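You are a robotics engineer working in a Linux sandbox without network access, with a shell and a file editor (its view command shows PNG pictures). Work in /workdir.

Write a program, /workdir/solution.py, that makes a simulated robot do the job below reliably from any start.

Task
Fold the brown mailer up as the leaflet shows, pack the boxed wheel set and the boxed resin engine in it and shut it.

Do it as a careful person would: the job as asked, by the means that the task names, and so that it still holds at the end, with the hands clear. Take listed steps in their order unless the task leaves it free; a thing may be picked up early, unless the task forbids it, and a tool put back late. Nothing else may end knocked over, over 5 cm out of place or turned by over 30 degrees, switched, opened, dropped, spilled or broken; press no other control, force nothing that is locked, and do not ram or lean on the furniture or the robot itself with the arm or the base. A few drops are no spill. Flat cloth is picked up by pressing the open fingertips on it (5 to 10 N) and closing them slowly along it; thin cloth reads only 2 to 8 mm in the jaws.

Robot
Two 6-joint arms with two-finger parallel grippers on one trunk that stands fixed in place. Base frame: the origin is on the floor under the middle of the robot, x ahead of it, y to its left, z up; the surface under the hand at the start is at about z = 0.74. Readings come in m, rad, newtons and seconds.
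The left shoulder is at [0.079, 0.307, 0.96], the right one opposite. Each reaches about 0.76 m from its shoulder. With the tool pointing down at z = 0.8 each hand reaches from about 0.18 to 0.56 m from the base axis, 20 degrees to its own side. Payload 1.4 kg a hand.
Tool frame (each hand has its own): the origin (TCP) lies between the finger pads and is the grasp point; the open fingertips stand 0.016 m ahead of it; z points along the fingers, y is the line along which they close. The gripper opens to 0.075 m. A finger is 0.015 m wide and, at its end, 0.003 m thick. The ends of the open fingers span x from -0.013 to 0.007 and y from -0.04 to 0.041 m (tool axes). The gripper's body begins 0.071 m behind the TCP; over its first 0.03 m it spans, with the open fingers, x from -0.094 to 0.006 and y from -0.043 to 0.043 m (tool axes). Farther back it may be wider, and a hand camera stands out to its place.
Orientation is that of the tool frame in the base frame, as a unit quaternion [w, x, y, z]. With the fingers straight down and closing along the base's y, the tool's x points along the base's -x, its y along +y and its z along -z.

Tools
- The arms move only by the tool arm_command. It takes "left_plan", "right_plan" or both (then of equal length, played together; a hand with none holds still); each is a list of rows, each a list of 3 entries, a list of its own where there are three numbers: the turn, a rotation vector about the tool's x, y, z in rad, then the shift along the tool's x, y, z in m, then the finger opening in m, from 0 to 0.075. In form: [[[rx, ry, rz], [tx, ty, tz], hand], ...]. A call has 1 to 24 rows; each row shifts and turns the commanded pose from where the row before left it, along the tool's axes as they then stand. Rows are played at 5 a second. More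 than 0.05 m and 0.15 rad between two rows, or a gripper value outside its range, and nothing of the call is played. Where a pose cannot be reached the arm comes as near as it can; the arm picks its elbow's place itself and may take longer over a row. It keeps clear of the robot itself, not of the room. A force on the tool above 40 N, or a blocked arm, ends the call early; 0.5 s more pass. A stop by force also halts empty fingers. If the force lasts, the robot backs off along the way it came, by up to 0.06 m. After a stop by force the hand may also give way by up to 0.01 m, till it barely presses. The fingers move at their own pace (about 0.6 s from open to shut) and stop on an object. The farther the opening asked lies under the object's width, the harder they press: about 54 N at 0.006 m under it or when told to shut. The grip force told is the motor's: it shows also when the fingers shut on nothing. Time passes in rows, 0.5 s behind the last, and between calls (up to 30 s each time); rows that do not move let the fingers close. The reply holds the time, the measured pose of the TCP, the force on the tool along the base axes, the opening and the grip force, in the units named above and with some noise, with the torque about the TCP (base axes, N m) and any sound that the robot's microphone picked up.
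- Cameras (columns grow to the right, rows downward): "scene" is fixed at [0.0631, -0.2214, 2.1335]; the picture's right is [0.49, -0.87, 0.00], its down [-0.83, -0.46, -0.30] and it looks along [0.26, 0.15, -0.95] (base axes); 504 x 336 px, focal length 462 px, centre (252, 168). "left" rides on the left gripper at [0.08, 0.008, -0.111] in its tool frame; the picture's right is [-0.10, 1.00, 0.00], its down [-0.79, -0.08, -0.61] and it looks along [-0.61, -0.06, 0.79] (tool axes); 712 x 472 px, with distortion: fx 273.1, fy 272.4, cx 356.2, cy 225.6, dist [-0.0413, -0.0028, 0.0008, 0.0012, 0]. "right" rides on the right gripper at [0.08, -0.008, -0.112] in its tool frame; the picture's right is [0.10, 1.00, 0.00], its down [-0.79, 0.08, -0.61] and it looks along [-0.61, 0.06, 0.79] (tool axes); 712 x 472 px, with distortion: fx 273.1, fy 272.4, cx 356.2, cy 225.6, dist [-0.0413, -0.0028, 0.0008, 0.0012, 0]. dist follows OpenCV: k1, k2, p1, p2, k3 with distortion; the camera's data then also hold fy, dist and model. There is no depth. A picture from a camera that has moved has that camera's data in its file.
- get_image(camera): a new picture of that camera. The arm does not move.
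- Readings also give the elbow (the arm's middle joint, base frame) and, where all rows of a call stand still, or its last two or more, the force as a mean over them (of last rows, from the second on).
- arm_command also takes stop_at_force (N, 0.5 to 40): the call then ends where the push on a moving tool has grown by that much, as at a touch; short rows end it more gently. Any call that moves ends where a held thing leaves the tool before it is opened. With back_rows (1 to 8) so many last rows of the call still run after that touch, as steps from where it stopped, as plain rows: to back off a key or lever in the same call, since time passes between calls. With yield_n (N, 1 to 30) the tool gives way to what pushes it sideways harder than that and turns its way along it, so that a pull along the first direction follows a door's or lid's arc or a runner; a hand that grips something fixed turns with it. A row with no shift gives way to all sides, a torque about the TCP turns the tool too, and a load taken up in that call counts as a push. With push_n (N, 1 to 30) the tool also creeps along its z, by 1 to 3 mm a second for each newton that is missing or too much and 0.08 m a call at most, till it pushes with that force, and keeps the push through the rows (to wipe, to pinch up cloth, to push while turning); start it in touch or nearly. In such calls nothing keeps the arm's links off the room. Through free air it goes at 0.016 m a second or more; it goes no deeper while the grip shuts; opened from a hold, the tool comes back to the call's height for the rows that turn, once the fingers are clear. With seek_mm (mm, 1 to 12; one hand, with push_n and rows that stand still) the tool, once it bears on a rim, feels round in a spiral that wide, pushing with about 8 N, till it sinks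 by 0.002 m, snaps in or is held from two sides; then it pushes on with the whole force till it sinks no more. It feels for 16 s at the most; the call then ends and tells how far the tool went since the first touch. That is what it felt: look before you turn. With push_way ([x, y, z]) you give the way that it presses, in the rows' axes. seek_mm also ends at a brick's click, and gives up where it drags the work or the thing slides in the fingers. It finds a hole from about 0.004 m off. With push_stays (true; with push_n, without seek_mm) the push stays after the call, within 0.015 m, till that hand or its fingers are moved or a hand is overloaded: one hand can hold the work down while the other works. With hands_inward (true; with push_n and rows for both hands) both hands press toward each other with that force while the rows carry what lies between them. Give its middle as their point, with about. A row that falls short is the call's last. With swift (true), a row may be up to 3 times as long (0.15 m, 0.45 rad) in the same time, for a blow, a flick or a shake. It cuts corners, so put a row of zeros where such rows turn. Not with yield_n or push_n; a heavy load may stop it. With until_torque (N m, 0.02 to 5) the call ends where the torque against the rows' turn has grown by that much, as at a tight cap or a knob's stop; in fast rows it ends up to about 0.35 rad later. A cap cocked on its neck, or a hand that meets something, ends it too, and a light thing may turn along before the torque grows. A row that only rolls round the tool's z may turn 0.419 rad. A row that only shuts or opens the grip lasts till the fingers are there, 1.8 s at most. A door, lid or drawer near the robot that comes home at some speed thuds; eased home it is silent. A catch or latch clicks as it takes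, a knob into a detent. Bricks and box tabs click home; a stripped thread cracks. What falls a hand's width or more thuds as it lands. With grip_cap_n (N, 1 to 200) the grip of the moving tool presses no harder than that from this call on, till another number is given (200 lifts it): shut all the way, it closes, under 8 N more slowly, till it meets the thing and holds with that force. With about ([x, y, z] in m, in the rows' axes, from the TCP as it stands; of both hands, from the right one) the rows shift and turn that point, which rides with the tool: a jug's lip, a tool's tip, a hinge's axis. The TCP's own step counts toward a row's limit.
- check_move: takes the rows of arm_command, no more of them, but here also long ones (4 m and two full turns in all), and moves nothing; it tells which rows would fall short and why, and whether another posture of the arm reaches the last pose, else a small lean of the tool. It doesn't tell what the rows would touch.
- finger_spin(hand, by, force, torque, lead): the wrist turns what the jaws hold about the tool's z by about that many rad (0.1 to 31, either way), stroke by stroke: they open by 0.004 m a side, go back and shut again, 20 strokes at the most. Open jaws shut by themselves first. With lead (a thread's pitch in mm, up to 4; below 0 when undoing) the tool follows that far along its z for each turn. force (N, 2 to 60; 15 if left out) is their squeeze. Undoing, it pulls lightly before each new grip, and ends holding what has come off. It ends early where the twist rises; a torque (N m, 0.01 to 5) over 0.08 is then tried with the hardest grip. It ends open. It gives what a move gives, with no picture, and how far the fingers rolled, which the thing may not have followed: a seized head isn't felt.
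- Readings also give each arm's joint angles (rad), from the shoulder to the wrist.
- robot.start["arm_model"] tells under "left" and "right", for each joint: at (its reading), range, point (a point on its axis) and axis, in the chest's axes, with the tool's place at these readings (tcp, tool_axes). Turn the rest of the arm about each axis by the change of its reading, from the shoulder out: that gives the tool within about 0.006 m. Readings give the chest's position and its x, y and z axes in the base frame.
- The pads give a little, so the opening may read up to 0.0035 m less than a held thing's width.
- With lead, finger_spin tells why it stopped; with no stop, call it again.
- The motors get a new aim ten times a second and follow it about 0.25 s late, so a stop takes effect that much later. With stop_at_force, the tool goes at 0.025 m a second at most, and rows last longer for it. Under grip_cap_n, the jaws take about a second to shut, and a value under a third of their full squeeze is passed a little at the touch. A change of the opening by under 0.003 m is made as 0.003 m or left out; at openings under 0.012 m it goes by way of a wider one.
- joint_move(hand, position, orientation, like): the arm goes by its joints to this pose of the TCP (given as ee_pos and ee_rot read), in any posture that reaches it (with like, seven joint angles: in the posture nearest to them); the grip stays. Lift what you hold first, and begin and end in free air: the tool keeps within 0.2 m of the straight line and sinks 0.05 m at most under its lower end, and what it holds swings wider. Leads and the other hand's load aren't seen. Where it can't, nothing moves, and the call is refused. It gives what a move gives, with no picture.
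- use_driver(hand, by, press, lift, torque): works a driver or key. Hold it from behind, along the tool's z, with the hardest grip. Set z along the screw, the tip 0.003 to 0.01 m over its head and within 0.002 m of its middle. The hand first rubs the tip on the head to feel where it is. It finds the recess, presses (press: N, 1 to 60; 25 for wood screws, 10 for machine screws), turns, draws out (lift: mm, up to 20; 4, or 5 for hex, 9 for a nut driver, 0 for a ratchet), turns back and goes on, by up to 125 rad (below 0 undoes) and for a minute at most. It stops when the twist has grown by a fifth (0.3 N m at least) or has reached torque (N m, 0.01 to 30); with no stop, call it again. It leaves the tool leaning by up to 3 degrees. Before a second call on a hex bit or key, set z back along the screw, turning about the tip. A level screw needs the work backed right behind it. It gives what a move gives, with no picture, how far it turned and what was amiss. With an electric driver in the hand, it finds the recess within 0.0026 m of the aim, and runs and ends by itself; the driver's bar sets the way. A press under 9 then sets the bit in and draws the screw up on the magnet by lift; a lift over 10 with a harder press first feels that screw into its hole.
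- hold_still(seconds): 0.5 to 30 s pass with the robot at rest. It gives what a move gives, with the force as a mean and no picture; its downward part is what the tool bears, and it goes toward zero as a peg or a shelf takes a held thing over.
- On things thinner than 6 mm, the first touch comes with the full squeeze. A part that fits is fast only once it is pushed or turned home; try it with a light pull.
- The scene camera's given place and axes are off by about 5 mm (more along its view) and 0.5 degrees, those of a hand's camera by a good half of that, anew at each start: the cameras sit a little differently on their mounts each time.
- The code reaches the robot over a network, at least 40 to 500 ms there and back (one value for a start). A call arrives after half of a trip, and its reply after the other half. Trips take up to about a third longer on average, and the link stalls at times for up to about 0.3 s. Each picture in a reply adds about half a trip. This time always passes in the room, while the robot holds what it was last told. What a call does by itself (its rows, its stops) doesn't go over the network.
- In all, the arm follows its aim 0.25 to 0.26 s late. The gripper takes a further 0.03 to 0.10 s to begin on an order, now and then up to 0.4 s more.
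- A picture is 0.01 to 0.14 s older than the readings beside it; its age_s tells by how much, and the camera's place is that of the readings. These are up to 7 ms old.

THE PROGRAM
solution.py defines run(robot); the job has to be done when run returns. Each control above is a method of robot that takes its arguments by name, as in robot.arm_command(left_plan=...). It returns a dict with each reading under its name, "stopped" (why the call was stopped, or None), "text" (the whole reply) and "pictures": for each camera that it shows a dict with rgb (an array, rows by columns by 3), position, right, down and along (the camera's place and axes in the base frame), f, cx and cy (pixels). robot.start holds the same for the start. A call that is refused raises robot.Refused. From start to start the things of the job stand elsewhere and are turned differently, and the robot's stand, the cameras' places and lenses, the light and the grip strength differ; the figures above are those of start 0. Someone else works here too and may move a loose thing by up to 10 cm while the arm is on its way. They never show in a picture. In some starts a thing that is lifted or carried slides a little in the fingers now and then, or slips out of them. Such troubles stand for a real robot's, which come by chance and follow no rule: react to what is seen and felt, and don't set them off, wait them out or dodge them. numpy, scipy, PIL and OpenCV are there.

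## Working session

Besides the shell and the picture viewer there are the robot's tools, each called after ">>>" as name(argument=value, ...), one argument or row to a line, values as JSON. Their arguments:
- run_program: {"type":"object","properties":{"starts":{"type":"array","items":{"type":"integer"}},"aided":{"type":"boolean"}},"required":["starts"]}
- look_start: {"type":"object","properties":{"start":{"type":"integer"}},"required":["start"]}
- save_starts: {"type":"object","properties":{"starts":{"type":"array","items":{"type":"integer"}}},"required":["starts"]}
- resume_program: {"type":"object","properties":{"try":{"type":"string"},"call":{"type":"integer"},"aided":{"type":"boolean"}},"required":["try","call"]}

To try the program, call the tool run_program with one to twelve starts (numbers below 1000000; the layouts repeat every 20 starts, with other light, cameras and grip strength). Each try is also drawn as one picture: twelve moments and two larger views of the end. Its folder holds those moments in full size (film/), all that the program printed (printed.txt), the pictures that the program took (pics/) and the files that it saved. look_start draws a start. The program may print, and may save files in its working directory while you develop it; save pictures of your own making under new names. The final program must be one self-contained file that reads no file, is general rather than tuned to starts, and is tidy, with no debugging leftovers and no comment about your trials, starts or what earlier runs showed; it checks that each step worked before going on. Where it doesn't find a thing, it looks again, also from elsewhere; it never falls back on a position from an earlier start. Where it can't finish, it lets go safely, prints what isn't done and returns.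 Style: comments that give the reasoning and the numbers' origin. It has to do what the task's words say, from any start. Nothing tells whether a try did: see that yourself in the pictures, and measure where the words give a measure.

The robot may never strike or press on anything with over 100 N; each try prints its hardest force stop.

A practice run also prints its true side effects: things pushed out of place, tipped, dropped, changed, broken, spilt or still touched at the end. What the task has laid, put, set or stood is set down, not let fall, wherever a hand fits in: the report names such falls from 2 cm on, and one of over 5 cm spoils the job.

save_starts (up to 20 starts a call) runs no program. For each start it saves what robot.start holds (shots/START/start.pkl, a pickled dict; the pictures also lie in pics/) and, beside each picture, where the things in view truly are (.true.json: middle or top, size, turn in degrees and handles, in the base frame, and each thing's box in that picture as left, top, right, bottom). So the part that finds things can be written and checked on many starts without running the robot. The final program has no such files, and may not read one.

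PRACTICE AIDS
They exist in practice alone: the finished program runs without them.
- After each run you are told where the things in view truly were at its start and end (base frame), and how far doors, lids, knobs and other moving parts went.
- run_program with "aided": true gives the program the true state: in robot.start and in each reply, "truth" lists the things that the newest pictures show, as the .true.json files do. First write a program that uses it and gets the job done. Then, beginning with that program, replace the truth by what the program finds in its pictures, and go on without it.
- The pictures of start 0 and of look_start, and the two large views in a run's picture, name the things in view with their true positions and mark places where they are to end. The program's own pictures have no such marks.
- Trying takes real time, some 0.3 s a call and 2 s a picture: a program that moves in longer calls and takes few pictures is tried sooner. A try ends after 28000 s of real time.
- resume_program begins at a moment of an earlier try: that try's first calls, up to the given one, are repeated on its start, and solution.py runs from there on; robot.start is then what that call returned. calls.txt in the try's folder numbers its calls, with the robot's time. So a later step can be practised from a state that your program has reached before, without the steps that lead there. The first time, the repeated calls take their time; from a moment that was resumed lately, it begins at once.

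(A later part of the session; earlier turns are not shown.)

View /tmp/seq.png

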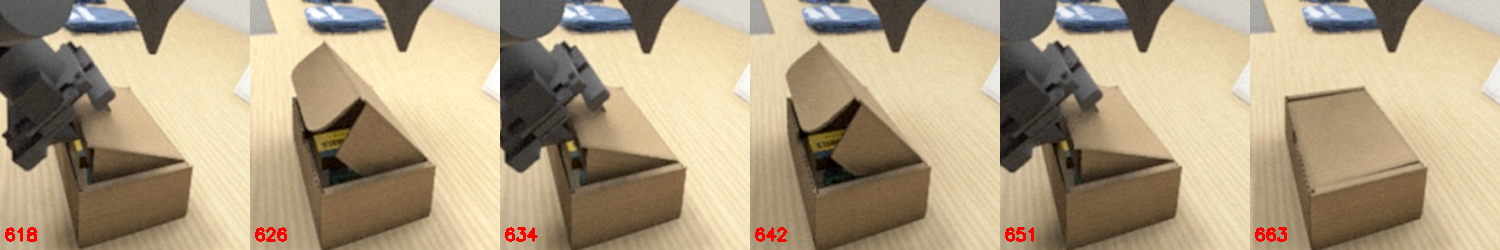

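```bash
cd /workdir && cmp solution.py keep/solution_v3.py && echo same_as_v3 && python3 -c "import ast;ast.parse(open('solution.py').read());print('parses')" && wc -l solution.py && grep -nE "open\(|pickle|truth|imwrite|\.save\(|np\.load|print\(" solution.py; grep -niE "#.*(start [0-9]|trial|earlier run|debug)" solution.py; ls -dt */ | head -20
```

```text
same_as_v3
parses
1951 solution.py
1949:            print(f"Stopped: {reason}. Not done: {', '.join(what for _, what in stages[i:])}.")
1951:    print("The mailer is folded, packed and shut.")
runs/
keep/
dev/
__pycache__/
src/
v/
data/
bak/
shots/
pics/
start0/
```

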